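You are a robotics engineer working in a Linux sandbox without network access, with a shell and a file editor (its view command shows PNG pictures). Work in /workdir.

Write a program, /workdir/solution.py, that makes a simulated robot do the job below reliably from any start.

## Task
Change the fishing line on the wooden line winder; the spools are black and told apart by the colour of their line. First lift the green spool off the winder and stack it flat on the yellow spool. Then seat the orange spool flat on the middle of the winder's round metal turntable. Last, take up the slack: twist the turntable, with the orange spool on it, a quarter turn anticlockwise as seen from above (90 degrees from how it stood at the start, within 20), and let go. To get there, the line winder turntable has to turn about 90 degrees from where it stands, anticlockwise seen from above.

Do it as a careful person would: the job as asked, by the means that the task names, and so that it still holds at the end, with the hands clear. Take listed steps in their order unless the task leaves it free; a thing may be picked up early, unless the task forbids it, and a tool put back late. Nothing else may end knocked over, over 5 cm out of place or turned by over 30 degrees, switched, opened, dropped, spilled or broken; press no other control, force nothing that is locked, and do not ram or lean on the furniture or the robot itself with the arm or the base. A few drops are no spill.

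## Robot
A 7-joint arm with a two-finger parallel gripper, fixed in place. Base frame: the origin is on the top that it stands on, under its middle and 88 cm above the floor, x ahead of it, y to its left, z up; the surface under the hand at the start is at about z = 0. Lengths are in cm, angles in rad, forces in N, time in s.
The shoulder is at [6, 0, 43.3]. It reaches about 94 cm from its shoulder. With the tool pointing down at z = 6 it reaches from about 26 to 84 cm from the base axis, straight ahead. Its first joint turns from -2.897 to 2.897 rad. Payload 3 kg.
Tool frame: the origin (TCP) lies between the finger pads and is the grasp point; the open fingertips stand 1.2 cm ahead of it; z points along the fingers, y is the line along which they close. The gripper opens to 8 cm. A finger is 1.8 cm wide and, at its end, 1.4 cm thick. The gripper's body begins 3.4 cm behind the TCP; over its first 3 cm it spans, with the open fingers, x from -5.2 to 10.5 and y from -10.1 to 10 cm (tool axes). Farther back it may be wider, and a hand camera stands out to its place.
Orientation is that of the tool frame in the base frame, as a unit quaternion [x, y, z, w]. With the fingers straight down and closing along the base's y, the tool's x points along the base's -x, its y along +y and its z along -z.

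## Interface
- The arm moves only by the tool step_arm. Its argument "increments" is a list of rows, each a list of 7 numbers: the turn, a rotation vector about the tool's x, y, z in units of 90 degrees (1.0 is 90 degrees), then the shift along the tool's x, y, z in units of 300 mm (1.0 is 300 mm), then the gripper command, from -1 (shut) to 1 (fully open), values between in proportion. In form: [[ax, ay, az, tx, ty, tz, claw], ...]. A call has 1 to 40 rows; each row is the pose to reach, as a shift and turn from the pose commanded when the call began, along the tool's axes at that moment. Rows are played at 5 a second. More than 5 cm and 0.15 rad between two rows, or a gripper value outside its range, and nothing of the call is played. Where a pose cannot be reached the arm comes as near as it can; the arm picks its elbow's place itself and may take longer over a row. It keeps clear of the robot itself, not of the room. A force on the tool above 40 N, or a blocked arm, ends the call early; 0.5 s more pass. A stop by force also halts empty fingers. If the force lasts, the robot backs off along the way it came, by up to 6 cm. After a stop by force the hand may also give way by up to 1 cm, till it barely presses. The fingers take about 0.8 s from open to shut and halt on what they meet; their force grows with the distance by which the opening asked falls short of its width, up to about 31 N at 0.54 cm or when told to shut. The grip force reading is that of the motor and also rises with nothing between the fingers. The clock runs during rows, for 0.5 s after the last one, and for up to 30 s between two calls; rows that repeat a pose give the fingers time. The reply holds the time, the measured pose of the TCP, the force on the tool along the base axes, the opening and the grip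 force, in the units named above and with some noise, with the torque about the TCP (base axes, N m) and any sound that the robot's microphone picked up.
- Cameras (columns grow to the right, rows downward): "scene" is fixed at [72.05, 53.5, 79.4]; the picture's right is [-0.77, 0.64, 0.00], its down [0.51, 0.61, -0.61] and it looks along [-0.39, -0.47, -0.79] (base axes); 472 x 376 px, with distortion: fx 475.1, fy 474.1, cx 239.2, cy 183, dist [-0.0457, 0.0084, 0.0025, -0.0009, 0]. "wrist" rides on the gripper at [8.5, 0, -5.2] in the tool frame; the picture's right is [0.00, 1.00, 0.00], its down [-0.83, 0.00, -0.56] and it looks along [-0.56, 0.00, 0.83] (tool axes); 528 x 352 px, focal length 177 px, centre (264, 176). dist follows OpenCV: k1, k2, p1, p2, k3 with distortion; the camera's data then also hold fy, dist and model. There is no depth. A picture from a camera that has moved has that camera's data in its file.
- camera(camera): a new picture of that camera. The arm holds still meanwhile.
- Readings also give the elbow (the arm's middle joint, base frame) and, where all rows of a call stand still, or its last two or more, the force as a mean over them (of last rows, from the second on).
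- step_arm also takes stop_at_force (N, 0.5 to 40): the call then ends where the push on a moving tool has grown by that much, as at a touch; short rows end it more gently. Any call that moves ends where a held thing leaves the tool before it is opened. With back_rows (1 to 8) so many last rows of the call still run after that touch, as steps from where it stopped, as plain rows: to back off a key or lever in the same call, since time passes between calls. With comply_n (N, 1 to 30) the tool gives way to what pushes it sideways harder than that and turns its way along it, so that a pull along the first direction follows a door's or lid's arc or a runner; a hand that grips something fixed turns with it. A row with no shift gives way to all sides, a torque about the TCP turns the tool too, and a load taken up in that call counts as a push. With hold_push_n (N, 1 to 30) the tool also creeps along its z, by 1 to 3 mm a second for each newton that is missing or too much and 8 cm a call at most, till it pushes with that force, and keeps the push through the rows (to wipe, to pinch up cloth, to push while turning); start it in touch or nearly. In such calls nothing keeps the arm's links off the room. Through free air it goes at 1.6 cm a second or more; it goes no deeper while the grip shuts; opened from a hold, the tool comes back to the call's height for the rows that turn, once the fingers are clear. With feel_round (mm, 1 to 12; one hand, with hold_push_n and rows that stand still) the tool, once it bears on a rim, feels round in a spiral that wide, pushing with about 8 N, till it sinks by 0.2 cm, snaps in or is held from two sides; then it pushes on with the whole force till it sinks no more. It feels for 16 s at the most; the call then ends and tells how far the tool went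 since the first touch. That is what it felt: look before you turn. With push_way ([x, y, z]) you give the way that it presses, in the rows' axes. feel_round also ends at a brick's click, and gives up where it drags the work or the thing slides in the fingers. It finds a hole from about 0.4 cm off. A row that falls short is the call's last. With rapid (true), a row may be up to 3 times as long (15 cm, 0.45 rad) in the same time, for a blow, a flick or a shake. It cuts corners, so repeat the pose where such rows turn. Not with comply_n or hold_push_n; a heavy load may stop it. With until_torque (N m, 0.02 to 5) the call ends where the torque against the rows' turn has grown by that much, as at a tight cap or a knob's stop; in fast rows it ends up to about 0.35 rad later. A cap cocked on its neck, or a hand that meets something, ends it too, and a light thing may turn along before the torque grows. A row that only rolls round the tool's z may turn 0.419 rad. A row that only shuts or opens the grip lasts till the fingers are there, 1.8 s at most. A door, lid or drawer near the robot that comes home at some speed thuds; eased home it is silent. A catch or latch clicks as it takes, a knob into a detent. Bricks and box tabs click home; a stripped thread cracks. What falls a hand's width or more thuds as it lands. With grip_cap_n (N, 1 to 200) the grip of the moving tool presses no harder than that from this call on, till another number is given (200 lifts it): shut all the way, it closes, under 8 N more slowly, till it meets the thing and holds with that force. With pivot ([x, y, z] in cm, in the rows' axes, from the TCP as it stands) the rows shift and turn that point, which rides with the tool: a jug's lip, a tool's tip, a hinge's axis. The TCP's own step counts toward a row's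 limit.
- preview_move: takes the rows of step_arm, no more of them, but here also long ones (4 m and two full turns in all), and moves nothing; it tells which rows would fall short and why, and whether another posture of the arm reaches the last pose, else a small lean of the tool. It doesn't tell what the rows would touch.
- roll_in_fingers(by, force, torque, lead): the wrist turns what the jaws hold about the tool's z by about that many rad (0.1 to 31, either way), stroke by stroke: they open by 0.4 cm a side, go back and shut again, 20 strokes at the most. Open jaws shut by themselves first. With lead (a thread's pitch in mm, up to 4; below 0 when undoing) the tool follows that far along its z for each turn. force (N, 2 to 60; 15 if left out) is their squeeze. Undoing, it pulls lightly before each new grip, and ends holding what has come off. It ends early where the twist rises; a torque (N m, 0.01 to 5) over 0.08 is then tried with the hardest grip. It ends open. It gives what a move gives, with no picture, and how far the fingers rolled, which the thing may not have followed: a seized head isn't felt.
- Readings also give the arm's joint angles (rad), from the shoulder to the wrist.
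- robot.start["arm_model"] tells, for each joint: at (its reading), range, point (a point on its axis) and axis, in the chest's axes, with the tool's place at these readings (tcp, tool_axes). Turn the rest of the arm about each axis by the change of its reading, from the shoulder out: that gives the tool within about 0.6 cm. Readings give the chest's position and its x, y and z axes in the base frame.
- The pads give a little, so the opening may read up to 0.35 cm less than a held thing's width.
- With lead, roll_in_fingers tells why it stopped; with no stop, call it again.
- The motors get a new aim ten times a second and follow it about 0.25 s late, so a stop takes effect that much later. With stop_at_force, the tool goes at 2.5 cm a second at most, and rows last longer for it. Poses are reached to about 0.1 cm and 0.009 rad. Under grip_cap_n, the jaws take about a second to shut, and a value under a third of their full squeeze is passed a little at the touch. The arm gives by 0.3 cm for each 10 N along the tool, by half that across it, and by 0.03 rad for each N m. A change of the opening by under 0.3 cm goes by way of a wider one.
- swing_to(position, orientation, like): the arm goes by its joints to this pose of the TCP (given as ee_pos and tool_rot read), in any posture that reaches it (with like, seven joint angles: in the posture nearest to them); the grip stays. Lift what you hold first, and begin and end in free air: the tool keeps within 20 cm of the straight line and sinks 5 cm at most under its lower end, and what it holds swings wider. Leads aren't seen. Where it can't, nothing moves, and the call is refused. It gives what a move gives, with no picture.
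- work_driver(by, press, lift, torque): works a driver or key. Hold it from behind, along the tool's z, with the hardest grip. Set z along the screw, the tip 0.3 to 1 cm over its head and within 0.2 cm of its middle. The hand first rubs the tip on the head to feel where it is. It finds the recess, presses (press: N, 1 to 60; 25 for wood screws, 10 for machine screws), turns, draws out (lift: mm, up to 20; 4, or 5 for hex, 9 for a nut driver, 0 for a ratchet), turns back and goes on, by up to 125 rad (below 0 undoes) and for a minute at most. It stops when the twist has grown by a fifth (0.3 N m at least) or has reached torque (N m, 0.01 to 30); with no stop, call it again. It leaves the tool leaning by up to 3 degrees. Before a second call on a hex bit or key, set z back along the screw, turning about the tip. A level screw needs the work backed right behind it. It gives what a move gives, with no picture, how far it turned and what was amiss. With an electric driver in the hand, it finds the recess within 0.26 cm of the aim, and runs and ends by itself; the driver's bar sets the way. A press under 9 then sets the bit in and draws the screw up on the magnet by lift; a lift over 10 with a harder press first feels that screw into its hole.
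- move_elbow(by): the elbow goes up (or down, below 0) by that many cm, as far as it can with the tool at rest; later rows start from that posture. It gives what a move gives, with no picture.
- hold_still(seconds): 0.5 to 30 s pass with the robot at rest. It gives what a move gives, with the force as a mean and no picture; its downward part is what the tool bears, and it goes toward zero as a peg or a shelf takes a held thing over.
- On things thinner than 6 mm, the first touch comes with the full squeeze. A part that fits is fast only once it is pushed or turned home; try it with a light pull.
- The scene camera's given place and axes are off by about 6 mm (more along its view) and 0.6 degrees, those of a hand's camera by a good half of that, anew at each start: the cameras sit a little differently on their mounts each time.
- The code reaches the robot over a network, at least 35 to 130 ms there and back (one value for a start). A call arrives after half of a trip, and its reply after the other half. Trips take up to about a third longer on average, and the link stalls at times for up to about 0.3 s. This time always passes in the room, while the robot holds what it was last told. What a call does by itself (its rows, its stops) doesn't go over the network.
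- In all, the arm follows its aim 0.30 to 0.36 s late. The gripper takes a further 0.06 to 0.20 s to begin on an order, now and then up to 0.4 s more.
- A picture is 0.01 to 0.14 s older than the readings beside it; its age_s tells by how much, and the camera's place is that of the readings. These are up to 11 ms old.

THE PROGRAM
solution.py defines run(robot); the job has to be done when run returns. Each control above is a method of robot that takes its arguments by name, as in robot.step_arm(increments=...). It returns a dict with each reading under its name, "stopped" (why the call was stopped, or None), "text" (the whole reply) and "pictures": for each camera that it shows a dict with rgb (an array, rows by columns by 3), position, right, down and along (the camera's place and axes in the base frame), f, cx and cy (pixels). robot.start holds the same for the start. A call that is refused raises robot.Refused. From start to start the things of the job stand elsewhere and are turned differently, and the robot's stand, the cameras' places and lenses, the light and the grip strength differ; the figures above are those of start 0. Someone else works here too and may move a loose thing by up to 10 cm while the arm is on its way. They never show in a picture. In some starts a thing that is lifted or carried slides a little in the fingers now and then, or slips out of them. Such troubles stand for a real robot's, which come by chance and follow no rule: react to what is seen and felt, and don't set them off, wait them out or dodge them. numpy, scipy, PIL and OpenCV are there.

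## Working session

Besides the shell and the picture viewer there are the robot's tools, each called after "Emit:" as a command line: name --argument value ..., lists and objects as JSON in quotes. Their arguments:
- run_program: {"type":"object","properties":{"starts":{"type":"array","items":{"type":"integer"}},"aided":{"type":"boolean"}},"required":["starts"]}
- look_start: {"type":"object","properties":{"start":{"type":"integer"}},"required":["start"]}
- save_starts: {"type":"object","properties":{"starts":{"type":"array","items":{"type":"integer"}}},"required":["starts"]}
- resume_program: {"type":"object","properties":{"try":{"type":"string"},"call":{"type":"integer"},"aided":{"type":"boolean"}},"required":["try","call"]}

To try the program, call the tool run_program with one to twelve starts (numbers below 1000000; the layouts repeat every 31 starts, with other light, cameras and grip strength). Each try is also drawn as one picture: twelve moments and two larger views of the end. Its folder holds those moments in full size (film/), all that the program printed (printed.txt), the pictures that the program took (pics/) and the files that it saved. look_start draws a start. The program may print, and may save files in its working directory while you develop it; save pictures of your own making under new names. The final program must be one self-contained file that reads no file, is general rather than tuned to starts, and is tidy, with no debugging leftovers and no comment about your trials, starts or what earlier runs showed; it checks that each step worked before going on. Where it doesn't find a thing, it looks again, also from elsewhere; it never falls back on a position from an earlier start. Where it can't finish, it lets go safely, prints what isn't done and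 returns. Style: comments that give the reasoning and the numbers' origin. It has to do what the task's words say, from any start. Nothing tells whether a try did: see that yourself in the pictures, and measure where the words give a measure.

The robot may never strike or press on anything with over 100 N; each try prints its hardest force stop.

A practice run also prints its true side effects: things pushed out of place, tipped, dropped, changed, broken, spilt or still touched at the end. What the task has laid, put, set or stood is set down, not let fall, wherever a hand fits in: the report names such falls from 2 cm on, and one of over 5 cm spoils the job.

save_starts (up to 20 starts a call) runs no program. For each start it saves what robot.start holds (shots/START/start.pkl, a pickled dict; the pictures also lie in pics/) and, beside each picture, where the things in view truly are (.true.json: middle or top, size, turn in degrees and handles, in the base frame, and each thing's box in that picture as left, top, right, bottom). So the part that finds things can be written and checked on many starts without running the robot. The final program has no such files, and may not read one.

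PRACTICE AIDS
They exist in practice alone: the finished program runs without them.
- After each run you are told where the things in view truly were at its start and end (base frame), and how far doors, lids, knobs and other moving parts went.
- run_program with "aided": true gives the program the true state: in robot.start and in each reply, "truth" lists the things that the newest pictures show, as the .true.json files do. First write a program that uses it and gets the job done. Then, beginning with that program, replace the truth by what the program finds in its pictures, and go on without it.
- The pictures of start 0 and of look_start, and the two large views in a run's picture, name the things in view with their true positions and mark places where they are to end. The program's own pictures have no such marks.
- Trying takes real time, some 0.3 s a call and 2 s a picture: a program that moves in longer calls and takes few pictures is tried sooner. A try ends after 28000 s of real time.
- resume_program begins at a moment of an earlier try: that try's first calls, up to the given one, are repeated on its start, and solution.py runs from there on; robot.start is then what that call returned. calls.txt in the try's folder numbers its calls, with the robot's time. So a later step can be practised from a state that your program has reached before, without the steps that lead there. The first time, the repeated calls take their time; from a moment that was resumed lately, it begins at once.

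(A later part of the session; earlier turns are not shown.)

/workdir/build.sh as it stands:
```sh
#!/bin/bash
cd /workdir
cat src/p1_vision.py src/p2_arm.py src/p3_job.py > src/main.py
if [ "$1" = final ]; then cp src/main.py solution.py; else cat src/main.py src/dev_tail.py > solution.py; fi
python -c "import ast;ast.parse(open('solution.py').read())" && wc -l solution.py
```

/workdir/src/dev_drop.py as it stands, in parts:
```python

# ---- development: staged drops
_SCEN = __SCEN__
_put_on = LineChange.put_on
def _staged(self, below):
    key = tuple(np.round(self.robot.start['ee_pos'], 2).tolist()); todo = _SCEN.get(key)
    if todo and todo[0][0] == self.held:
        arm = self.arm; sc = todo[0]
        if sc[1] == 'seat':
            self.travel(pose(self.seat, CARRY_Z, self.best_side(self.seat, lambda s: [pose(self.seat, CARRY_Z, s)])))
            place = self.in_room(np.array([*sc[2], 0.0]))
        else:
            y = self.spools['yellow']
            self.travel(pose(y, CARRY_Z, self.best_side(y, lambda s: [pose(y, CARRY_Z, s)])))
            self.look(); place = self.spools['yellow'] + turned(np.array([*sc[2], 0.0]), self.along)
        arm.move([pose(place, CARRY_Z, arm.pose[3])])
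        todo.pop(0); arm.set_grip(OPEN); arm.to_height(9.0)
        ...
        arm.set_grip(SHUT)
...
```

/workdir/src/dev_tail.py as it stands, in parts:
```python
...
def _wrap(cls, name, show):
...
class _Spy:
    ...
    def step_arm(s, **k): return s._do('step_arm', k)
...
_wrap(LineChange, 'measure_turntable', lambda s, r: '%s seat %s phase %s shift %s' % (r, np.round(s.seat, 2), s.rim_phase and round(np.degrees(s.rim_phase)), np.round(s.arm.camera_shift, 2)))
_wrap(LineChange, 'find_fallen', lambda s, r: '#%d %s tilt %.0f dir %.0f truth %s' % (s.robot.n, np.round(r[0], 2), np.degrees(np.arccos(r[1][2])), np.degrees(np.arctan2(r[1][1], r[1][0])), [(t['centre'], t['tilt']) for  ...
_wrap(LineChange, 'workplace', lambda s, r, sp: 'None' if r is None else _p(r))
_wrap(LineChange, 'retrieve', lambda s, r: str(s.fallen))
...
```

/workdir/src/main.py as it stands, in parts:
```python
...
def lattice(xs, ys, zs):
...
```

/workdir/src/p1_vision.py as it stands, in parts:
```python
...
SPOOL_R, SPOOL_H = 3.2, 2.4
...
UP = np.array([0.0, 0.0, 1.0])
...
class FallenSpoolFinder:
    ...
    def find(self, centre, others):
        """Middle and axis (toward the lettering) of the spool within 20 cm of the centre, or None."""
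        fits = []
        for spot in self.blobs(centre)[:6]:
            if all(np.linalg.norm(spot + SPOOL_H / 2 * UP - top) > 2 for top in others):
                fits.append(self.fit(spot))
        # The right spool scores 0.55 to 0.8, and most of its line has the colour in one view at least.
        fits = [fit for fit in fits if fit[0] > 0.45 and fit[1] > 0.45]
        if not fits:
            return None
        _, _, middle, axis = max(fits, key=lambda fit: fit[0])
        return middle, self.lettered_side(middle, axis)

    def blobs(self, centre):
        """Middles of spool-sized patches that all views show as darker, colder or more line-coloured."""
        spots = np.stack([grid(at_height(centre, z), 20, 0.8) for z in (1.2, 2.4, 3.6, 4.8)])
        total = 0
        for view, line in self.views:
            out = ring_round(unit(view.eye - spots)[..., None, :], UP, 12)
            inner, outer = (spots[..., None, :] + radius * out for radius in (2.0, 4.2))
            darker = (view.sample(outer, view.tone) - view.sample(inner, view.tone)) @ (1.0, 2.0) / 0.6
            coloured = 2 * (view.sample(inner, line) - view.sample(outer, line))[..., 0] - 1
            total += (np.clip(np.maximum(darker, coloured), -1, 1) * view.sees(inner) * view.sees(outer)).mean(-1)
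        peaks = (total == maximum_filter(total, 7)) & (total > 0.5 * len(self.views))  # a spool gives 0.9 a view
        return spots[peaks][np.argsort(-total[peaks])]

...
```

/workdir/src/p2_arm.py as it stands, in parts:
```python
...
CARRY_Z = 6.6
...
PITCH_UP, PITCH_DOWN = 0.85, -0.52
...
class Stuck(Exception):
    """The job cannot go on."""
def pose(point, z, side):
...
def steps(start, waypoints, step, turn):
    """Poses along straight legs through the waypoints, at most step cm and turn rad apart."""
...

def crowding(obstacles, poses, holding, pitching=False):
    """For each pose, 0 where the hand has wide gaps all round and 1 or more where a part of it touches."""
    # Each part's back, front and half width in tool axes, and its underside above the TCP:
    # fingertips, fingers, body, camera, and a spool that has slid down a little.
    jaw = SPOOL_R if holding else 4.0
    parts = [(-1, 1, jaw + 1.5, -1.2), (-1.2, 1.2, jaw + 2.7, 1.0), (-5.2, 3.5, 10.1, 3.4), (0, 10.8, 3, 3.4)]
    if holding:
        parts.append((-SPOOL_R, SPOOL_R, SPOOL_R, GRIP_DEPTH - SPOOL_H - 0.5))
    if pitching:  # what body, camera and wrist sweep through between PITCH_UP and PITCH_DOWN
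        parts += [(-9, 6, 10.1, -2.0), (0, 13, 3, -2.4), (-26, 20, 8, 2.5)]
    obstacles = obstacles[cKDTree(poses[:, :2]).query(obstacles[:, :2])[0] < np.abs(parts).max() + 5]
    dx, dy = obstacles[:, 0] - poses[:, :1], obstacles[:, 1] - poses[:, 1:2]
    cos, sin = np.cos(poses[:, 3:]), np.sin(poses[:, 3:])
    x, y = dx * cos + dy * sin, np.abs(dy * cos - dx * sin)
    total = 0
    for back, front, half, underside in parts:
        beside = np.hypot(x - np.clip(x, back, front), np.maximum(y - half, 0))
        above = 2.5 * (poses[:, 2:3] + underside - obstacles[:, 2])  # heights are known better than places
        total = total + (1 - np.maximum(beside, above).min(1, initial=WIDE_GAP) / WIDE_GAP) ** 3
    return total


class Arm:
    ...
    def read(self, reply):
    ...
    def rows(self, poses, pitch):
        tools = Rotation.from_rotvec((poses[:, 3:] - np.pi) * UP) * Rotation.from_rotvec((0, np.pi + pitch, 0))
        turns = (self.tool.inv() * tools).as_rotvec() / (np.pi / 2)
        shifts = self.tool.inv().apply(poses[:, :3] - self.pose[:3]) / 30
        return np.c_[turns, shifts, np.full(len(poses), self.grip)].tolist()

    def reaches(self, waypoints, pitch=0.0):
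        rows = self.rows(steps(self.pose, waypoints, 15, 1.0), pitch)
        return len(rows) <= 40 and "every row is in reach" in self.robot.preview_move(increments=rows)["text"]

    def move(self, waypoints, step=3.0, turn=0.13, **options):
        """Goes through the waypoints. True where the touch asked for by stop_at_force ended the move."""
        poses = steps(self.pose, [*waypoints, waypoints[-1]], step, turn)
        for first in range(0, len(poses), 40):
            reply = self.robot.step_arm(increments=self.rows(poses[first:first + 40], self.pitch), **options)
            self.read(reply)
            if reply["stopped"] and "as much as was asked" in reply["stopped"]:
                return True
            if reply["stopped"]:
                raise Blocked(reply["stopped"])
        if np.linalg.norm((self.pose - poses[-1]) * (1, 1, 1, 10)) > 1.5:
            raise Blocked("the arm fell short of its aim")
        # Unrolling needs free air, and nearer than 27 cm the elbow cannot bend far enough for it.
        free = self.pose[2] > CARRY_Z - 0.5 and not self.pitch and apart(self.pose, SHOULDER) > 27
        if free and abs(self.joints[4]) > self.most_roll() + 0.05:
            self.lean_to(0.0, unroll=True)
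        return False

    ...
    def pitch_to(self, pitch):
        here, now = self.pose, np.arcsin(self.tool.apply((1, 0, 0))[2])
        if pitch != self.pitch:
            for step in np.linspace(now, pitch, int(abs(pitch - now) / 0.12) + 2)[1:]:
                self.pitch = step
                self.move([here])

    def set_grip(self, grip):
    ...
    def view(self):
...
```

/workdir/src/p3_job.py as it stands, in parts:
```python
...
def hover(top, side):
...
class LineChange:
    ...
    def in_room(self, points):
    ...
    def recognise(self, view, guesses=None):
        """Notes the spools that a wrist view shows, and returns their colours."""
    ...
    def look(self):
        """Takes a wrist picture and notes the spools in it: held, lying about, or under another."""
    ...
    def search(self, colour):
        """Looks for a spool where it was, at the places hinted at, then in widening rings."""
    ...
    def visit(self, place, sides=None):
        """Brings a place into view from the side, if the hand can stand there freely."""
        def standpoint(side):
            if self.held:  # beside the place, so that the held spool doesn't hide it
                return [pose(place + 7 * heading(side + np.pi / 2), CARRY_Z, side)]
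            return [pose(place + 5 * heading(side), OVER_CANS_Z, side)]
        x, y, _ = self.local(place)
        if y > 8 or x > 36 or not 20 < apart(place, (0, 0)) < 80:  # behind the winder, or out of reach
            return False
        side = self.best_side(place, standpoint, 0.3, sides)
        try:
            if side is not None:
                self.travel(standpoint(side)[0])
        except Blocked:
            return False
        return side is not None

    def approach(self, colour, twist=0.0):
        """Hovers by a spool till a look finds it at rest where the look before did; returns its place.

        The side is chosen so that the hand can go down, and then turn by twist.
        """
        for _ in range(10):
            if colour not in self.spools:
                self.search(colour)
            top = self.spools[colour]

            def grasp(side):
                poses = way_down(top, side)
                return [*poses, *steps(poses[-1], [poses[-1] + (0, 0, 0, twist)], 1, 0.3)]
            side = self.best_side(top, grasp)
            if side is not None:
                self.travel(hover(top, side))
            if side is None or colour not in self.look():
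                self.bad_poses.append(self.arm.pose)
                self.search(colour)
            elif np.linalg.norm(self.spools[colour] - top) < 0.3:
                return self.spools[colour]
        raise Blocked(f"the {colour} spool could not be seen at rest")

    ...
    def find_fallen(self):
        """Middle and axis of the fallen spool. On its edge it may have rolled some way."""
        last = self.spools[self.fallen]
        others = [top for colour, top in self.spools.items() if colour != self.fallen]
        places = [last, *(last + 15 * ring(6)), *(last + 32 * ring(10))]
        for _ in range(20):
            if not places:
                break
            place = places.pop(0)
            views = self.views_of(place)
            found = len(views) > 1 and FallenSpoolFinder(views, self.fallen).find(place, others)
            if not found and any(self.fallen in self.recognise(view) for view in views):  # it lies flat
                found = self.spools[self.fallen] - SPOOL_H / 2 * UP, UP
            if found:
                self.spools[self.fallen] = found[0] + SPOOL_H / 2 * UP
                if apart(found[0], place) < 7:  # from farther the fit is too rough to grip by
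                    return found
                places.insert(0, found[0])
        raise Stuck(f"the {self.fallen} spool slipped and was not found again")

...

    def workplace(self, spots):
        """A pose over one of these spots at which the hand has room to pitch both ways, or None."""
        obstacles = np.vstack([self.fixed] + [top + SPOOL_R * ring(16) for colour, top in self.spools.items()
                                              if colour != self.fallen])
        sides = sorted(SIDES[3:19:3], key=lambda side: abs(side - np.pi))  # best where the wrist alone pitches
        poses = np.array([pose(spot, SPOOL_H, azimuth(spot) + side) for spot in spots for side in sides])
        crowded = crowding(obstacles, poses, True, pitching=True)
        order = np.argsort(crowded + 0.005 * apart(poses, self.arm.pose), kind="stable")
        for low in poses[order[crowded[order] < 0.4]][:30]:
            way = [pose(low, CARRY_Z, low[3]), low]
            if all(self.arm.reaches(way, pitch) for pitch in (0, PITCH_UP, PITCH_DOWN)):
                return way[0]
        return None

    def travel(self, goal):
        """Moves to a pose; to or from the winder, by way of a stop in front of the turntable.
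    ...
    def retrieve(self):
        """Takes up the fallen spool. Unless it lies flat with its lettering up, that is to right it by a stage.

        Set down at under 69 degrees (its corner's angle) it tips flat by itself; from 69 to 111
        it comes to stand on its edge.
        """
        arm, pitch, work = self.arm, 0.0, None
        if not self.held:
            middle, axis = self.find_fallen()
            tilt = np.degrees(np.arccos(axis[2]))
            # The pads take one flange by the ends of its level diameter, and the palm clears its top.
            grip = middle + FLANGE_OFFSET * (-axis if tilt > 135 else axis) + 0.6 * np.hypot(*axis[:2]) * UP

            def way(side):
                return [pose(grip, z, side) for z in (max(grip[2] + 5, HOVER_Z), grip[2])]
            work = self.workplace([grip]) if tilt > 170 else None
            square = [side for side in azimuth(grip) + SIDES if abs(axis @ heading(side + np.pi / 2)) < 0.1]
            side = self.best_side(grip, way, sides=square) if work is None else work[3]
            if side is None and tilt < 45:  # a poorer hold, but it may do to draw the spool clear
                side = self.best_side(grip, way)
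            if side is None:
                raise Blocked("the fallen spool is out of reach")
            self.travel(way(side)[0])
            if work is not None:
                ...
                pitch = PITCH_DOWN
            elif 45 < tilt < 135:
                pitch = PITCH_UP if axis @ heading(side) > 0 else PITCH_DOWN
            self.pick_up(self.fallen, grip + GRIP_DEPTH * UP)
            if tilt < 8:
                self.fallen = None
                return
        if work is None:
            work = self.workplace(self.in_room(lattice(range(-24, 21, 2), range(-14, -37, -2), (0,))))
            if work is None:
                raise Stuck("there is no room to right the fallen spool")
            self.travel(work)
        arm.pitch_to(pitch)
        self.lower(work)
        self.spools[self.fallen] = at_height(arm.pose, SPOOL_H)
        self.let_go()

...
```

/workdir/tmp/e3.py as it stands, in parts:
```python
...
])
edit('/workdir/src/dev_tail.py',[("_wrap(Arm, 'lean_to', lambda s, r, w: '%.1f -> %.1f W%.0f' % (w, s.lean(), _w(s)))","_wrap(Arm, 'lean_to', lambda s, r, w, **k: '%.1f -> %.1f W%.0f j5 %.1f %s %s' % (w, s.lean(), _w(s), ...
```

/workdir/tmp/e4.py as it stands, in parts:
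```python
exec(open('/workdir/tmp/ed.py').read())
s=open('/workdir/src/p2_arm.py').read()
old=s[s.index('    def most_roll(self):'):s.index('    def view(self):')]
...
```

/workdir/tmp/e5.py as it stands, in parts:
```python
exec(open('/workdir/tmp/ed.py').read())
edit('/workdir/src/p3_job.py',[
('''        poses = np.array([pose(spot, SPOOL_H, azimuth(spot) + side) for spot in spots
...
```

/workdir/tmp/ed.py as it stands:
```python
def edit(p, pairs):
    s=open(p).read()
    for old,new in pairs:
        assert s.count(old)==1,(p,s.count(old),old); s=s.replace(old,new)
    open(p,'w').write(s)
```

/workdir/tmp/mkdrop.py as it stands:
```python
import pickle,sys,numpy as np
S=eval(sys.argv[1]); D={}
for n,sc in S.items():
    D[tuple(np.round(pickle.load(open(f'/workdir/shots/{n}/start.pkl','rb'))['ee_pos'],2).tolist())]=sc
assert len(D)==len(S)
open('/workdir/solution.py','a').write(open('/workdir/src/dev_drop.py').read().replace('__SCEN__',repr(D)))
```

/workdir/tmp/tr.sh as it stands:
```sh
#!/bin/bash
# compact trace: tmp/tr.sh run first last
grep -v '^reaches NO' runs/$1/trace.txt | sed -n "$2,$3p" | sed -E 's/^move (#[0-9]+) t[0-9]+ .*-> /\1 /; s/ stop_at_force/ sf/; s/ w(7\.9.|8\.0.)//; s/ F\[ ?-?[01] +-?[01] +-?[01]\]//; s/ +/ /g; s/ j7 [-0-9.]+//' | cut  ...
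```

```bash
cd /workdir; mkdir -p tmp/bak2; cp src/p*.py tmp/bak2/; cat > tmp/e1.py <<'E'
exec(open('/workdir/tmp/ed.py').read())
edit('src/p1_vision.py',[("""        peaks = (total == maximum_filter(total, 7)) & (total > 0.5 * len(self.views))  # a spool gives 0.9 a view
""","""        # A spool gives 0.9 a view. One on top of another gets a peak of its own.
        peaks = (total == maximum_filter(total, (3, 7, 7))) & (total > 0.5 * len(self.views))
"""),("self.blobs(centre)[:6]","self.blobs(centre)[:8]")])
edit('src/p2_arm.py',[("""        return np.c_[turns, shifts, np.full(len(poses), self.grip)].tolist()
""","""        return np.c_[turns, shifts, np.full(len(poses), self.grip)]
"""),("""        rows = self.rows(steps(self.pose, waypoints, 15, 1.0), pitch)
""","""        rows = self.rows(steps(self.pose, waypoints, 15, 1.0), pitch).tolist()
"""),("""        for first in range(0, len(poses), 40):
            reply = self.robot.step_arm(increments=self.rows(poses[first:first + 40], self.pitch), **options)
            self.read(reply)
""","""        for first in range(0, len(poses), 28):
            rows = self.rows(poses[first:first + 28], self.pitch)
            # The call's other 12 rows are for a change of pitch; a row may turn by 0.15 rad, or 0.095 units.
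            lead_in = np.linspace(rows[0] * (0, 0, 0, 0, 0, 0, 1), rows[0], int(np.linalg.norm(rows[0, :3]) / 0.09) + 2)
            reply = self.robot.step_arm(increments=np.vstack([lead_in[1:-1], rows]).tolist(), **options)
            self.read(reply)
"""),("""        here, now = self.pose, np.arcsin(self.tool.apply((1, 0, 0))[2])
        if pitch != self.pitch:
            for step in np.linspace(now, pitch, int(abs(pitch - now) / 0.12) + 2)[1:]:
                self.pitch = step
                self.move([here])
""","""        if pitch != self.pitch:
            self.pitch = pitch
            self.move([self.pose])
""")])
edit('src/p3_job.py',[('''        """Middle and axis of the fallen spool. On its edge it may have rolled some way."""
''','''        """Middle and axis of the fallen spool, or None where it shows like any that lies flat.

        On its edge it may have rolled some way.
        """
'''),("""            if not found and any(self.fallen in self.recognise(view) for view in views):  # it lies flat
                found = self.spools[self.fallen] - SPOOL_H / 2 * UP, UP
""","""            if not found and any(self.fallen in self.recognise(view) for view in views):
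                return None
"""),("""            middle, axis = self.find_fallen()
""","""            found = self.find_fallen()
            if found is None:
                self.fallen = None
                return
            middle, axis = found
"""),("""        for low in poses[order[crowded[order] < 0.4]][:30]:
            way = [pose(low, CARRY_Z, low[3]), low]
            if all(self.arm.reaches(way, pitch) for pitch in (0, PITCH_UP, PITCH_DOWN)):
""","""        for low in poses[order[crowded[order] < 0.9]][:60]:
            way = [pose(low, CARRY_Z, low[3]), low]
            # A fifth more than is needed, as the elbow will stand otherwise by then.
            if all(self.arm.reaches(way, 1.2 * pitch) for pitch in (0, PITCH_UP, PITCH_DOWN)):
""")])
edit('src/dev_tail.py',[("_wrap(LineChange, 'find_fallen', lambda s, r: '#%d","_wrap(LineChange, 'find_fallen', lambda s, r: 'flat' if r is None else '#%d")])
E
python tmp/e1.py; awk 'length>120' src/p*.py; cat tmp/wp.py; for r in 029_start33 029_start45 029_start50; do grep DROP runs/$r/printed.txt; done; for r in runs/028_* runs/029_*; do echo $r $(grep DROP $r/printed.txt | cut -c6-); done
```

```text
exec(open('/workdir/tmp/L.py').read())
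import re,time
for run in sorted(glob.glob('/workdir/runs/02[1258]_*')):
    d=pickle.load(open(run+'/log.pkl','rb')); t=open(run+'/trace.txt').read()
    along=np.radians(float(re.search(r'along (-?\d+)',t).group(1)))
    r=[x for x in d['log'] if x['held']=='green'] or d['log'][-1:]
    r=r[0]; seat=r['seat']
    obst=np.vstack([d['fixed']]+[top+SPOOL_R*ring(16) for c,top in r['spools'].items() if c!='green'])
    spots=at_height(seat,0)+turned(lattice(range(-24,21,2),range(-14,-37,-2),(0,)),along)
    poses=np.array([pose(spot,SPOOL_H,azimuth(spot)+side) for spot in spots for side in SIDES[3:19:3]])
    t0=time.time(); c=crowding(obst,poses,True,True)
    print(os.path.basename(run)[9:],(c<0.4).sum(),'%.2f'%c.min(),end='; ')
print(time.time()-t0)
DROP ('green', 'yellow', (-2.6, -2.6)) [180, 0, 0]
DROP ('green', 'yellow', (-3.0, 0)) [90, 0, 0]
DROP ('green', 'yellow', (-2.6, -2.6)) [90, 0, 0]
runs/028_start34 ('green', 'seat', (0, -6.7)) [90, 0, 0] ('green', 'seat', (0, -6.5)) [90, 0, 0] ('green', 'seat', (0, -6.9)) [27, 0, 0]
runs/028_start35 ('green', 'yellow', (-3.6, 0)) [90, 0, 0]
runs/028_start37 ('green', 'yellow', (0, -3.5)) [30, 0, 0] ('orange', 'seat', (0, -6.4)) [0, 0, 180]
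runs/028_start45 ('green', 'yellow', (-3.0, 0)) [90, 0, 0] ('green', 'yellow', (0, 3.6)) [90, 0, 0]
runs/028_start48 ('green', 'yellow', (0, -3.0)) [23, 0, 0]
runs/028_start50 ('green', 'yellow', (-2.6, -2.6)) [180, 0, 0]
runs/028_start55 ('green', 'yellow', (0, 3.5)) [90, 0, 0] ('orange', 'seat', (0, -6.8)) [0, 0, 31]
runs/028_start61 ('green', 'seat', (-7, 0)) [90, 0, 0] ('green', 'yellow', (-3.8, 0)) [23, 0, 0]
runs/029_start33 ('green', 'yellow', (-2.6, -2.6)) [180, 0, 0]
runs/029_start34 ('green', 'seat', (0, -6.7)) [90, 0, 0] ('green', 'seat', (0, -6.5)) [29, 0, 0]
runs/029_start35 ('green', 'yellow', (-3.6, 0)) [90, 0, 0] ('orange', 'seat', (-5.5, 0)) [0, 0, 0]
runs/029_start40 ('orange', 'seat', (0, -6.4)) [0, 0, 27]
runs/029_start41 ('green', 'yellow', (-2.6, 2.6)) [25, 0, 0]
runs/029_start45 ('green', 'yellow', (-3.0, 0)) [90, 0, 0]
runs/029_start48 ('green', 'yellow', (0, -3.0)) [30, 0, 0] ('green', 'yellow', (0, 0)) [0, 0, 0]
runs/029_start50 ('green', 'yellow', (-2.6, -2.6)) [90, 0, 0]
```

```bash
cd /workdir; ./build.sh && python tmp/mkdrop.py "{48:[('green','yellow',(0,0))],45:[('green','yellow',(-3.0,0))],50:[('green','yellow',(-2.6,-2.6))],33:[('green','yellow',(-2.6,-2.6))],37:[('orange','seat',(0,-6.4))],55:[('green','yellow',(0.8,0.5)),('orange','seat',(0.5,-0.8))]}"
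```

```text
1366 solution.py
```

Emit:
run_program --starts '[48,45,50,33,37,55]' --aided true

```text
start 48: the program ran to its end; ended at 504 s after 1214 calls; force stops 0; side effects: none; picture: runs/030_start48/film.png
truly, at the start (base frame, cm): line spool middle [31.0, 50.0, 3.5], turned 180.0 degrees; line spool middle [-0.8, 31.3, 1.2], turned -82.0 degrees; line spool middle [1.3, 52.0, 1.2], turned -67.0 degrees; line winder's spool seat top [31.0, 50.0, 2.3], turned -90.0 degrees; line winder turntable middle [31.0, 50.0, 2.1], turned to -0.0 degrees (shut 0.0, open 360.0); line winder crank middle [26.1, 31.0, 14.0], turned to -0.0 degrees (shut 0.0, open 360.0); lure drawer middle [30.7, -7.0, 23.4], slid to 0.0 (shut 0.0, open 17.0); spool drawer middle [30.7, -7.0, 14.2], slid to 0.0 (shut 0.0, open 17.0); sinker drawer middle [30.7, -7.0, 5.0], slid to 0.0 (shut 0.0, open 17.0)
truly, at the end (base frame, cm): line spool middle [5.1, 27.3, 1.2], turned -55.0 degrees; line spool middle [-0.8, 31.3, 1.2], turned -82.0 degrees; line spool middle [1.3, 52.0, 1.2], turned -67.0 degrees; line winder's spool seat top [31.0, 50.0, 2.3], turned -90.0 degrees; line winder turntable middle [31.0, 50.0, 2.1], turned to -0.0 degrees (shut 0.0, open 360.0); line winder crank middle [26.1, 31.0, 14.0], turned to -0.0 degrees (shut 0.0, open 360.0)
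truly, parts that move: line winder turntable turns from 0 (shut) to 360 (open) degrees: -0 at the start, -0 to -0 on the way, -0 at the end; line winder crank turns from 0 (shut) to 360 (open) degrees: -0 at the start, -0 to -0 on the way, -0 at the end; lure drawer slides from 0 (shut) to 170 (open) mm: 0 at the start, 0 to 0 on the way, 0 at the end; spool drawer slides from 0 (shut) to 170 (open) mm: 0 at the start, 0 to 0 on the way, 0 at the end; sinker drawer slides from 0 (shut) to 170 (open) mm: 0 at the start, 0 to 0 on the way, 0 at the end
DROP ('green', 'yellow', (0, 0)) [31, 0, 0]
Trying again: the fallen spool is out of reach.
Trying again: the fingers did not close on the spool.
#877 the forearm leant on something, up to 33 N
#1113 the forearm leant on something, up to 33 N
Stopped: the green spool was not found. Not done: stack the green spool on the yellow one; seat the orange spool on the turntable; turn the turntable a quarter turn; check that the stack still stands.
calls 1214 previews 943 pics 100 sim 504 real 1455 slips 0 searches 10

start 45: the program ran to its end; ended at 260 s after 279 calls; force stops 0; side effects: none; picture: runs/030_start45/film.png
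truly, at the start (base frame, cm): line spool middle [50.0, -36.0, 3.5], turned 90.0 degrees; line spool middle [25.2, -5.0, 1.2], turned 74.0 degrees; line spool middle [51.8, -16.7, 1.2], turned 129.0 degrees; line winder's spool seat top [50.0, -36.0, 2.3], turned 180.0 degrees; line winder turntable middle [50.0, -36.0, 2.1], turned to -0.0 degrees (shut 0.0, open 360.0); empty can middle [75.0, -18.4, 5.8], turned -120.0 degrees; empty can middle [75.0, -31.4, 5.8], turned 140.0 degrees; empty can middle [85.0, -18.4, 5.8], turned -170.0 degrees
truly, at the end (base frame, cm): line spool middle [24.6, -5.0, 3.6], turned -48.0 degrees; line spool middle [24.8, -5.0, 1.2], turned 73.0 degrees; line spool middle [50.0, -35.8, 3.5], turned -84.0 degrees; line winder's spool seat top [50.0, -36.0, 2.3], turned -90.0 degrees; line winder turntable middle [50.0, -36.0, 2.1], turned to 90.4 degrees (shut 0.0, open 360.0); line winder crank middle [31.0, -31.1, 14.0], turned to -0.0 degrees (shut 0.0, open 360.0); empty can middle [75.0, -18.4, 5.8], turned -120.0 degrees
truly, parts that move: line winder turntable turns from 0 (shut) to 360 (open) degrees: -0 at the start, -0.1 to 91.3 on the way, 90.4 at the end; line winder crank turns from 0 (shut) to 360 (open) degrees: -0 at the start, -0 to -0 on the way, -0 at the end; sinker drawer slides from 0 (shut) to 170 (open) mm: 0 at the start, 0 to 0 on the way, 0 at the end; spool drawer slides from 0 (shut) to 170 (open) mm: 0 at the start, 0 to 0 on the way, 0 at the end; lure drawer slides from 0 (shut) to 170 (open) mm: 0 at the start, 0 to 0 on the way, 0 at the end
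DROP ('green', 'yellow', (-3.0, 0)) [90, 0, 0]
Done; the turntable has turned 90 degrees.
calls 279 previews 124 pics 49 sim 260 real 680 slips 1 searches 0

start 50: the program ran to its end; ended at 117 s after 106 calls; force stops 0; side effects: none; picture: runs/030_start50/film.png
truly, at the start (base frame, cm): line spool middle [57.3, 6.4, 3.5], turned 135.0 degrees; line spool middle [25.5, 23.1, 1.2], turned 62.0 degrees; line spool middle [46.4, 31.8, 1.2], turned 25.0 degrees; line winder's spool seat top [57.3, 6.4, 2.3], turned -135.0 degrees; line winder turntable middle [57.3, 6.4, 2.1], turned to -0.0 degrees (shut 0.0, open 360.0)
truly, at the end (base frame, cm): line spool middle [25.5, 28.0, 2.6], turned 108.0 degrees; line spool middle [25.5, 22.8, 1.2], turned 62.0 degrees; line spool middle [46.4, 31.8, 1.2], turned 25.0 degrees; line winder's spool seat top [57.3, 6.4, 2.3], turned -135.0 degrees; line winder turntable middle [57.3, 6.4, 2.1], turned to -0.0 degrees (shut 0.0, open 360.0); line winder crank middle [40.4, -3.6, 14.0], turned to -0.0 degrees (shut 0.0, open 360.0); empty can middle [62.6, 41.4, 5.8], turned -75.0 degrees
truly, parts that move: line winder turntable turns from 0 (shut) to 360 (open) degrees: -0 at the start, -0 to -0 on the way, -0 at the end; line winder crank turns from 0 (shut) to 360 (open) degrees: -0 at the start, -0 to -0 on the way, -0 at the end
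DROP ('green', 'yellow', (-2.6, -2.6)) [29, 0, 0]
Stopped: there is no room to right the fallen spool. Not done: stack the green spool on the yellow one; seat the orange spool on the turntable; turn the turntable a quarter turn; check that the stack still stands.
calls 106 previews 34 pics 21 sim 117 real 316 slips 0 searches 0

start 33: the program ran to its end; ended at 247 s after 204 calls; force stops 0; side effects: none; picture: runs/030_start33/film.png
truly, at the start (base frame, cm): line spool middle [64.3, 13.4, 3.5], turned 135.0 degrees; line spool middle [35.6, 20.6, 1.2], turned 86.0 degrees; line spool middle [56.6, 38.8, 1.2], turned 97.0 degrees; line winder's spool seat top [64.3, 13.4, 2.3], turned -135.0 degrees; line winder turntable middle [64.3, 13.4, 2.1], turned to -0.0 degrees (shut 0.0, open 360.0); line winder crank middle [47.4, 3.5, 14.0], turned to -0.0 degrees (shut 0.0, open 360.0); snorkel middle [65.0, 0.9, 60.8], turned -135.0 degrees; empty can middle [80.8, 32.3, 5.8], turned -175.0 degrees
truly, at the end (base frame, cm): line spool middle [35.3, 20.3, 3.6], turned -178.0 degrees; line spool middle [35.5, 20.2, 1.2], turned 86.0 degrees; line spool middle [64.2, 13.5, 3.5], turned 179.0 degrees; line winder's spool seat top [64.3, 13.4, 2.3], turned -50.0 degrees; line winder turntable middle [64.3, 13.4, 2.1], turned to 84.9 degrees (shut 0.0, open 360.0); line winder crank middle [47.4, 3.5, 14.0], turned to -0.0 degrees (shut 0.0, open 360.0)
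truly, parts that move: line winder turntable turns from 0 (shut) to 360 (open) degrees: -0 at the start, -0.1 to 86.9 on the way, 84.9 at the end; line winder crank turns from 0 (shut) to 360 (open) degrees: -0 at the start, -0 to -0 on the way, -0 at the end
DROP ('green', 'yellow', (-2.6, -2.6)) [90, 0, 0]
Done; the turntable has turned 88 degrees.
calls 204 previews 60 pics 47 sim 246 real 618 slips 2 searches 0

start 37: the program ran to its end; ended at 400 s after 361 calls; force stops 0; side effects: none; picture: runs/030_start37/film.png
truly, at the start (base frame, cm): line spool middle [36.0, 50.0, 3.5], turned 180.0 degrees; line spool middle [15.7, 39.1, 1.2], turned 82.0 degrees; line spool middle [23.9, 55.0, 1.2], turned 180.0 degrees; line winder's spool seat top [36.0, 50.0, 2.3], turned -90.0 degrees; line winder turntable middle [36.0, 50.0, 2.1], turned to -0.0 degrees (shut 0.0, open 360.0); line winder crank middle [31.1, 31.0, 14.0], turned to -0.0 degrees (shut 0.0, open 360.0); fishing lure middle [34.1, 3.3, 23.9], turned -90.0 degrees; empty can middle [32.9, 75.0, 5.8], turned -30.0 degrees; lure drawer middle [35.7, -7.0, 23.4], slid to 0.0 (shut 0.0, open 17.0); fishing lure middle [33.8, -7.7, 23.9], turned -91.0 degrees
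truly, at the end (base frame, cm): line spool middle [15.7, 39.1, 3.6], turned 157.0 degrees; line spool middle [15.7, 39.1, 1.2], turned 82.0 degrees; line spool middle [36.1, 49.9, 3.5], turned -155.0 degrees; line winder's spool seat top [36.0, 50.0, 2.3], turned -4.0 degrees; line winder turntable middle [36.0, 50.0, 2.1], turned to 86.3 degrees (shut 0.0, open 360.0); line winder crank middle [31.1, 31.0, 14.0], turned to -0.0 degrees (shut 0.0, open 360.0); empty can middle [32.9, 75.0, 5.8], turned -30.0 degrees
truly, parts that move: line winder turntable turns from 0 (shut) to 360 (open) degrees: -0 at the start, -0 to 88.3 on the way, 86.3 at the end; line winder crank turns from 0 (shut) to 360 (open) degrees: -0 at the start, -0 to -0 on the way, -0 at the end; lure drawer slides from 0 (shut) to 170 (open) mm: 0 at the start, 0 to 0 on the way, 0 at the end
DROP ('orange', 'seat', (0, -6.4)) [0, 0, 180]
Done; the turntable has turned 86 degrees.
calls 361 previews 153 pics 57 sim 400 real 987 slips 1 searches 0

start 55: the program ran to its end; ended at 285 s after 246 calls; force stops 0; side effects: none; picture: runs/030_start55/film.png
truly, at the start (base frame, cm): line spool middle [53.7, 9.9, 3.5], turned 135.0 degrees; line spool middle [23.8, 25.1, 1.2], turned 40.0 degrees; line spool middle [48.5, 22.2, 1.2], turned 135.0 degrees; line winder's spool seat top [53.7, 9.9, 2.3], turned -135.0 degrees; line winder turntable middle [53.7, 9.9, 2.1], turned to -0.0 degrees (shut 0.0, open 360.0); line winder crank middle [36.8, -0.1, 14.0], turned to -0.0 degrees (shut 0.0, open 360.0); empty can middle [69.0, 30.0, 5.8], turned -75.0 degrees; empty can middle [78.2, 20.8, 5.8], turned -175.0 degrees
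truly, at the end (base frame, cm): line spool middle [23.7, 25.2, 3.6], turned 110.0 degrees; line spool middle [23.8, 25.1, 1.2], turned 40.0 degrees; line spool middle [53.7, 10.3, 3.5], turned -174.0 degrees; line winder's spool seat top [53.7, 9.9, 2.3], turned -44.0 degrees; line winder turntable middle [53.7, 9.9, 2.1], turned to 91.2 degrees (shut 0.0, open 360.0); line winder crank middle [36.8, -0.1, 14.0], turned to -0.0 degrees (shut 0.0, open 360.0)
truly, parts that move: line winder turntable turns from 0 (shut) to 360 (open) degrees: -0 at the start, -1.2 to 91.2 on the way, 91.2 at the end; line winder crank turns from 0 (shut) to 360 (open) degrees: -0 at the start, -0 to -0 on the way, -0 at the end
DROP ('green', 'yellow', (0.8, 0.5)) [0, 0, 0]
DROP ('orange', 'seat', (0.5, -0.8)) [0, 0, 0]
Done; the turntable has turned 89 degrees.
calls 246 previews 76 pics 52 sim 285 real 727 slips 1 searches 0
```

```bash
cd /workdir; tmp/tr.sh 030_start48 20 110 190; grep -n "NOTE" -B3 runs/030_start48/trace.txt | cut -c1-220
```

```text
#41 (29.6 50.6 8.0 240) L7 W-19 j5 0.5 
#44 (35.4 50.0 13.1 179) L11 W-21 j5 0.7 
measure_turntable True seat [31. 49.96 2.3 ] phase 0.0 shift [ 0.39 0.04 -0.69]
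lean_to 16.7 -> 15.5 W-27 j5 0.9 (35.4 49.9 13.1 179) 
#50 (32.0 48.2 7.9 303) L8 W-20 j5 0.6 
look #51 green[31.09 50.01 4.7 ] e[ 0.09 0.01 -0. ] orange[ 1.48 51.86 2.4 ] e[ 0.18 -0.14 0. ]
#52 (31.2 50.1 4.5 303) L8 W-20 j5 0.6 sf
set_grip -1 w6.22
#54 (31.4 50.1 6.6 303) w6.22 L8 W-20 j5 0.6 step
#57 (16.9 51.0 6.5 303) w6.22 L8 W-27 j5 0.7 
#59 (-0.4 31.4 6.8 431) w6.22 L0 W-30 j5 -0.1 
look #60 yellow[-0.74 31.29 2.4 ] e[ 0.06 -0.01 0. ] green[-0.32 31.31 7.11] e[ 0.08 -0.09 0.11]
#61 (-0.8 31.3 6.6 431) w6.22 L0 W-30 j5 -0.1 
set_grip 1
#63 (-0.7 31.4 9.0 431) L-0 W-29 j5 -0.1 
DROP
set_grip -1 w0.01
stack_green [] raised Slipped()
set_grip 1
#67 (-0.7 31.4 9.0 431) L-0 W-29 j5 -0.1 step
#70 (2.1 35.3 14.9 412) L-0 W-26 j5 -0.0 
#74 (3.7 29.1 15.1 332) L2 W-28 j5 0.4 
#78 (-2.9 26.9 15.0 242) L-4 W-24 j5 -0.8 
find_fallen #79 [ 3.76 28.95 2.64] tilt 32 dir -32 truth [([3.6, 29.0, 2.7], 31), ([-0.8, 31.3, 1.2], 0)]
retrieve [] raised Blocked('the fallen spool is out of reach')
#138 (1.4 24.6 14.8 244) L-4 W-23 j5 -1.2 
lean_to 6.1 -> -4.4 W-23 j5 -1.2 (1.4 24.6 14.8 244) 
#142 (8.3 26.8 15.0 334) L-5 W-19 j5 -1.0 
lean_to -1.0 -> -5.0 W-19 j5 -1.0 (8.3 26.8 15.0 334) 
#146 (5.9 24.4 15.0 294) L-5 W-21 j5 -1.2 
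find_fallen #147 [ 3.71 29.07 2.63] tilt 31 dir -37 truth [([3.6, 29.0, 2.7], 31), ([-0.8, 31.3, 1.2], 0)]
lean_to 9.1 -> -4.6 W-21 j5 -1.2 (5.9 24.4 15.0 294) 
lean_to 0.0 -> 0.4 W-27 j5 -0.2 (4.0 28.6 8.6 423) UNROLL
#175 (4.0 28.6 8.6 423) L0 W-27 j5 -0.2 
#176 (4.1 28.8 3.8 423) L1 W-28 j5 -0.2 sf
set_grip -1 w4.34
set_grip 1
#179 (4.3 28.6 6.9 423) L-1 W-26 j5 -0.3 step
retrieve [] raised Blocked('the fingers did not close on the spool')
#182 (7.2 32.6 15.0 404) L-1 W-24 j5 -0.2 
#186 (5.8 24.9 15.0 294) L5 W-30 j5 1.2 
#192 (2.3 24.1 15.1 254) L6 W-32 j5 1.2 
find_fallen flat
retrieve None
#248 (4.4 22.4 14.9 261) L8 W-33 j5 1.6 
look #249 orange[ 1.48 51.86 2.4 ] e[ 0.18 -0.14 0. ] yellow[-0.74 31.29 2.4 ] e[ 0.06 -0.01 0. ]
#253 (17.4 50.9 14.8 162) L14 W-34 j5 0.9 
#255 (27.0 51.4 15.0 162) L14 W-30 j5 0.9 
look #256 
#259 (16.8 51.0 15.2 162) L14 W-34 j5 0.9 
lean_to 0.0 -> 6.3 W-30 j5 1.1 (10.1 27.5 15.0 181) UNROLL
#261 (10.1 27.5 15.0 181) L6 W-30 j5 1.1 
look #262 orange[ 1.48 51.86 2.4 ] e[ 0.18 -0.14 0. ] yellow[-0.74 31.29 2.4 ] e[ 0.06 -0.01 0. ]
#265 (17.2 50.8 15.0 156) L14 W-34 j5 0.9 
#267 (22.3 50.2 15.1 156) L14 W-32 j5 0.9 
look #268 
#271 (16.9 51.0 14.9 156) L14 W-35 j5 0.9 
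#273 (5.3 36.4 14.8 173) L9 W-35 j5 0.9 
look #274 green[ 5.11 27.22 2.4 ] e[ 0.01 -0.08 0. ] orange[ 1.48 51.86 2.4 ] e[ 0.18 -0.14 0. ] yellow[-0.74 31.29 2.4 ] e[ 0.06 -0.01 0. ]
search green
#327 (0.0 27.1 15.2 181) L6 W-33 j5 1.0 
look #328 green[ 5.09 27.3 2.4 ] e[-0.01 -0. 0. ] orange[ 1.48 51.86 2.4 ] e[ 0.18 -0.14 0. ] yellow[-0.74 31.29 2.4 ] e[ 0.06 -0.01 0. ]
search green
move [[[1.4, 24.0, 15.0, 3.9]], 3.5] raised Blocked('the arm fell short of its aim')
#389 (17.1 51.3 14.8 156) L15 W-35 j5 0.9 
#391 (22.1 49.9 15.1 155) L15 W-33 j5 0.9 
look #392 
#395 (27.3 52.1 14.9 155) L15 W-31 j5 0.9 
look #396 
#399 (16.9 50.9 15.2 155) L15 W-35 j5 0.9 
lean_to 0.0 -> 6.7 W-30 j5 1.2 (10.4 27.0 14.9 181) UNROLL
#401 (10.4 27.0 14.9 181) L7 W-30 j5 1.2 
look #402 orange[ 1.48 51.86 2.4 ] e[ 0.18 -0.14 0. ] yellow[-0.74 31.29 2.4 ] e[ 0.06 -0.01 0. ]
#405 (5.5 33.9 14.9 203) L8 W-33 j5 0.9 
look #406 orange[ 1.48 51.86 2.4 ] e[ 0.18 -0.14 0. ] yellow[-0.74 31.29 2.4 ] e[ 0.06 -0.01 0. ]
#409 (-4.6 34.1 15.3 203) L6 W-35 j5 0.7 
look #410 green[ 5.13 27.19 2.4 ] e[ 0.03 -0.11 0. ] orange[ 1.48 51.86 2.4 ] e[ 0.18 -0.14 0. ] yellow[-0.74 31.29 2.4 ] e[ 0.06 -0.01 0. ]
search green
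move [[[4.4, 22.2, 15.0, 4.6]], 3.5] raised Blocked('the arm fell short of its aim')
#469 (17.4 50.9 14.6 156) L0 W-21 j5 0.0 
lean_to 7.0 -> 7.1 W-27 j5 0.5 (17.4 51.0 14.7 156) 
#473 (22.3 50.0 14.9 156) L7 W-25 j5 0.5 
look #474 
#477 (27.5 52.0 14.8 156) L7 W-23 j5 0.5 
look #478 
#481 (16.9 50.9 15.3 156) L7 W-28 j5 0.5 
#483 (10.2 27.1 14.8 181) L2 W-25 j5 0.6 
look #484 orange[ 1.48 51.86 2.4 ] e[ 0.18 -0.14 0. ] yellow[-0.74 31.29 2.4 ] e[ 0.06 -0.01 0. ]
#487 (5.5 33.8 15.1 203) L2 W-27 j5 0.3 
look #488 orange[ 1.48 51.86 2.4 ] e[ 0.18 -0.14 0. ] yellow[-0.74 31.29 2.4 ] e[ 0.06 -0.01 0. ]
#491 (-3.3 32.2 14.7 229) L2 W-30 j5 0.3 
719-look #872 orange[ 1.48 51.86  2.4 ] e[ 0.18 -0.14  0.  ] yellow[-0.74 31.29  2.4 ] e[ 0.06 -0.01  0.  ]
720-lean_to 3.3 -> -4.9 W-18 j5 -1.1 (10.4 25.6 14.9 341) 
721-reaches NO (17.0 51.0 15.0 396) would fall short: row 1, 2, 3, 4 (row 1: joint 4 at its end (1 is at the shoulder); short by 9.2 cm and 0.0 ra
722:NOTE the forearm leant on something, up to 33 N
--
916-reaches NO (22.4 50.0 15.0 156) would fall short: row 5, 6 (row 5: joint 7 at its end (1 is at the shoulder); short by 0.1 cm and 0.14 rad; an
917-lean_to 3.3 -> -4.7 W-18 j5 -1.1 (10.1 25.4 15.0 341) 
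918-reaches NO (17.0 51.0 15.0 396) would fall short: row 1, 2, 3, 4 (row 1: joint 4 at its end (1 is at the shoulder); short by 9.1 cm and 0.0 ra
919:NOTE the forearm leant on something, up to 33 N
```

View /workdir/runs/030_start48/film.png

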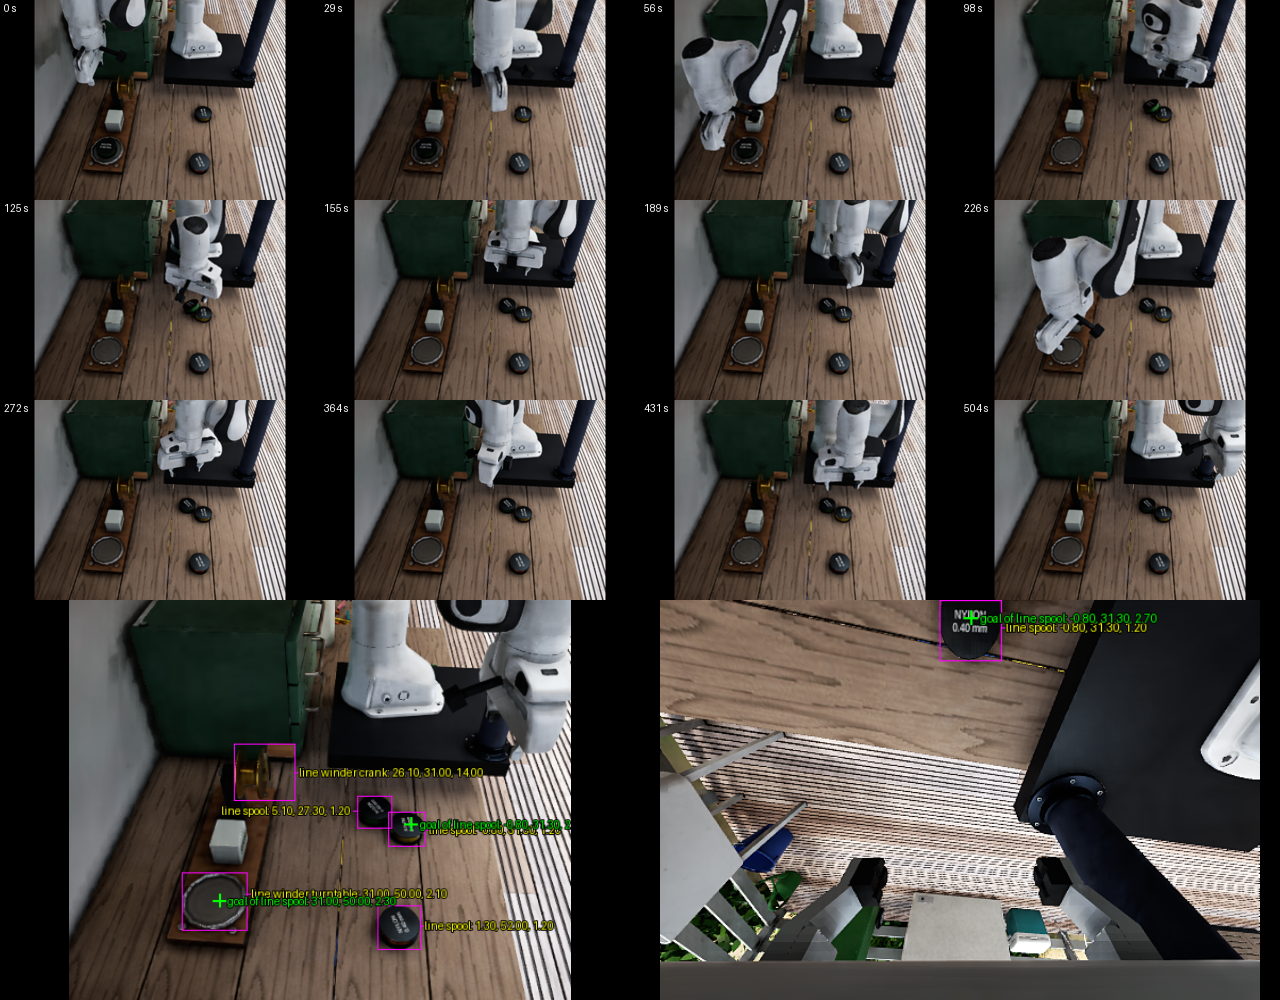

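```bash
cd /workdir; cat > tmp/e2.py <<'E'
exec(open('/workdir/tmp/ed.py').read())
edit('src/p2_arm.py',[("def crowding(obstacles, poses, holding, pitching=False):","def crowding(obstacles, poses, holding, pitches=()):"),
("""    if pitching:  # what body, camera and wrist sweep through between PITCH_UP and PITCH_DOWN
        parts += [(-9, 6, 10.1, -2.0), (0, 13, 3, -2.4), (-26, 20, 8, 2.5)]
""","""    if PITCH_UP in pitches:  # body and wrist swing down behind the fingers
        parts += [(-9, 0, 10.1, -2.0), (-26, 0, 8, 2.5)]
    if PITCH_DOWN in pitches:  # body, camera and wrist swing down ahead of them
        parts += [(0, 6, 10.1, -2.0), (0, 13, 3, -2.4), (0, 20, 8, 2.5)]
""")])
edit('src/p3_job.py',[('''    def workplace(self, spots):
        """A pose over one of these spots at which the hand has room to pitch both ways, or None."""
''','''    def workplace(self, spots, pitches):
        """A pose over one of these spots at which the hand has room for these pitches, or None."""
'''),("crowding(obstacles, poses, True, pitching=True)","crowding(obstacles, poses, True, pitches)"),
("for pitch in (0, PITCH_UP, PITCH_DOWN)):","for pitch in {0.0, *pitches}):"),
("        arm, pitch, work = self.arm, 0.0, None\n","        arm, pitch, tilt, work, both_ways = self.arm, 0.0, 0.0, None, (PITCH_UP, PITCH_DOWN)\n"),
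("self.workplace([grip]) if","self.workplace([grip], both_ways) if"),
("""            work = self.workplace(self.in_room(lattice(range(-24, 21, 2), range(-14, -37, -2), (0,))))
""","""            bench = self.in_room(lattice(range(-24, 21, 2), range(-14, -37, -2), (0,)))
            work = self.workplace(bench, both_ways if tilt > 135 else (pitch,))
"""),
("""        for _ in range(10):
            if colour not in self.spools:
                self.search(colour)
            top = self.spools[colour]
""","""        out_of_reach = 0
        for _ in range(10):
            if colour not in self.spools:
                self.search(colour)
            top = self.spools[colour]
"""),
("""            if side is not None:
                self.travel(hover(top, side))
            if side is None or colour not in self.look():
""","""            out_of_reach += side is None
            if out_of_reach == 3:  # and each time from another standpoint
                raise Stuck(f"the {colour} spool is out of reach")
            if side is not None:
                self.travel(hover(top, side))
            if side is None or colour not in self.look():
""")])
edit('src/dev_tail.py',[("lambda s, r, sp: 'None'","lambda s, r, sp, pi: 'None'")])
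E
python tmp/e2.py; awk 'length>120' src/p*.py; sed -i 's/c=crowding(obst,poses,True,True)/c=crowding(obst,poses,True,(PITCH_UP,PITCH_DOWN)); cu=crowding(obst,poses,True,(PITCH_UP,)); cd=crowding(obst,poses,True,(PITCH_DOWN,))/; s/(c<0.4).sum(),.*end=/(c<0.9).sum(),(cu<0.9).sum(),(cd<0.9).sum(),end=/' tmp/wp.py; sed -i 's/02\[1258\]/0{21,22,25,28}/' /dev/null; python tmp/wp.py; grep -n "reaches NO" runs/030_start50/trace.txt | tail -5 | cut -c1-200
```

```text
10 102 409 305; 12 119 335 195; 13 128 367 470; 2 76 389 271; 22 32 210 264; 35 117 451 259; 5 311 573 452; 9 36 261 328; 14 402 723 627; 15 75 319 201; 16 62 333 269; 18 97 367 340; 19 7 200 103; 20 25 152 156; 23 167 380 290; 27 57 281 135; 29 46 341 300; 30 43 310 330; 4 113 458 270; 5 298 566 443; 31 162 419 270; 34 158 341 270; 37 480 801 631; 38 58 334 253; 45 231 503 444; 48 189 417 334; 52 546 864 714; 55 370 639 505; 34 160 351 276; 35 122 466 266; 37 480 795 630; 45 396 714 628; 48 191 415 335; 50 4 177 92; 55 365 623 495; 61 60 315 329; 0.37360191345214844
50:reaches NO (48.9 49.0 2.4 228) would fall short: row 3, 4 (row 3: the arm is stretched; short by 8.5 cm and 0.192 rad; no clear posture reach
51:reaches NO (46.0 46.1 2.4 229) would fall short: row 2, 3 (row 2: the arm is stretched; short by 4.6 cm and 0.105 rad; no clear posture reach
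52:reaches NO (39.0 16.4 2.4 206) would fall short: row 3 (row 3: joint 5 at its end (1 is at the shoulder); short by 3.9 cm and 0.0 rad; no cle
53:reaches NO (48.9 49.0 2.4 258) would fall short: row 3, 4 (row 3: the arm is stretched; short by 6.3 cm and 0.035 rad; no clear posture reach
54:reaches NO (39.0 19.3 2.4 210) would fall short: row 3 (row 3: joint 5 at its end (1 is at the shoulder); short by 2.7 cm and 0.0 rad; no clesed: couldn't edit /dev/null: not a regular file
```

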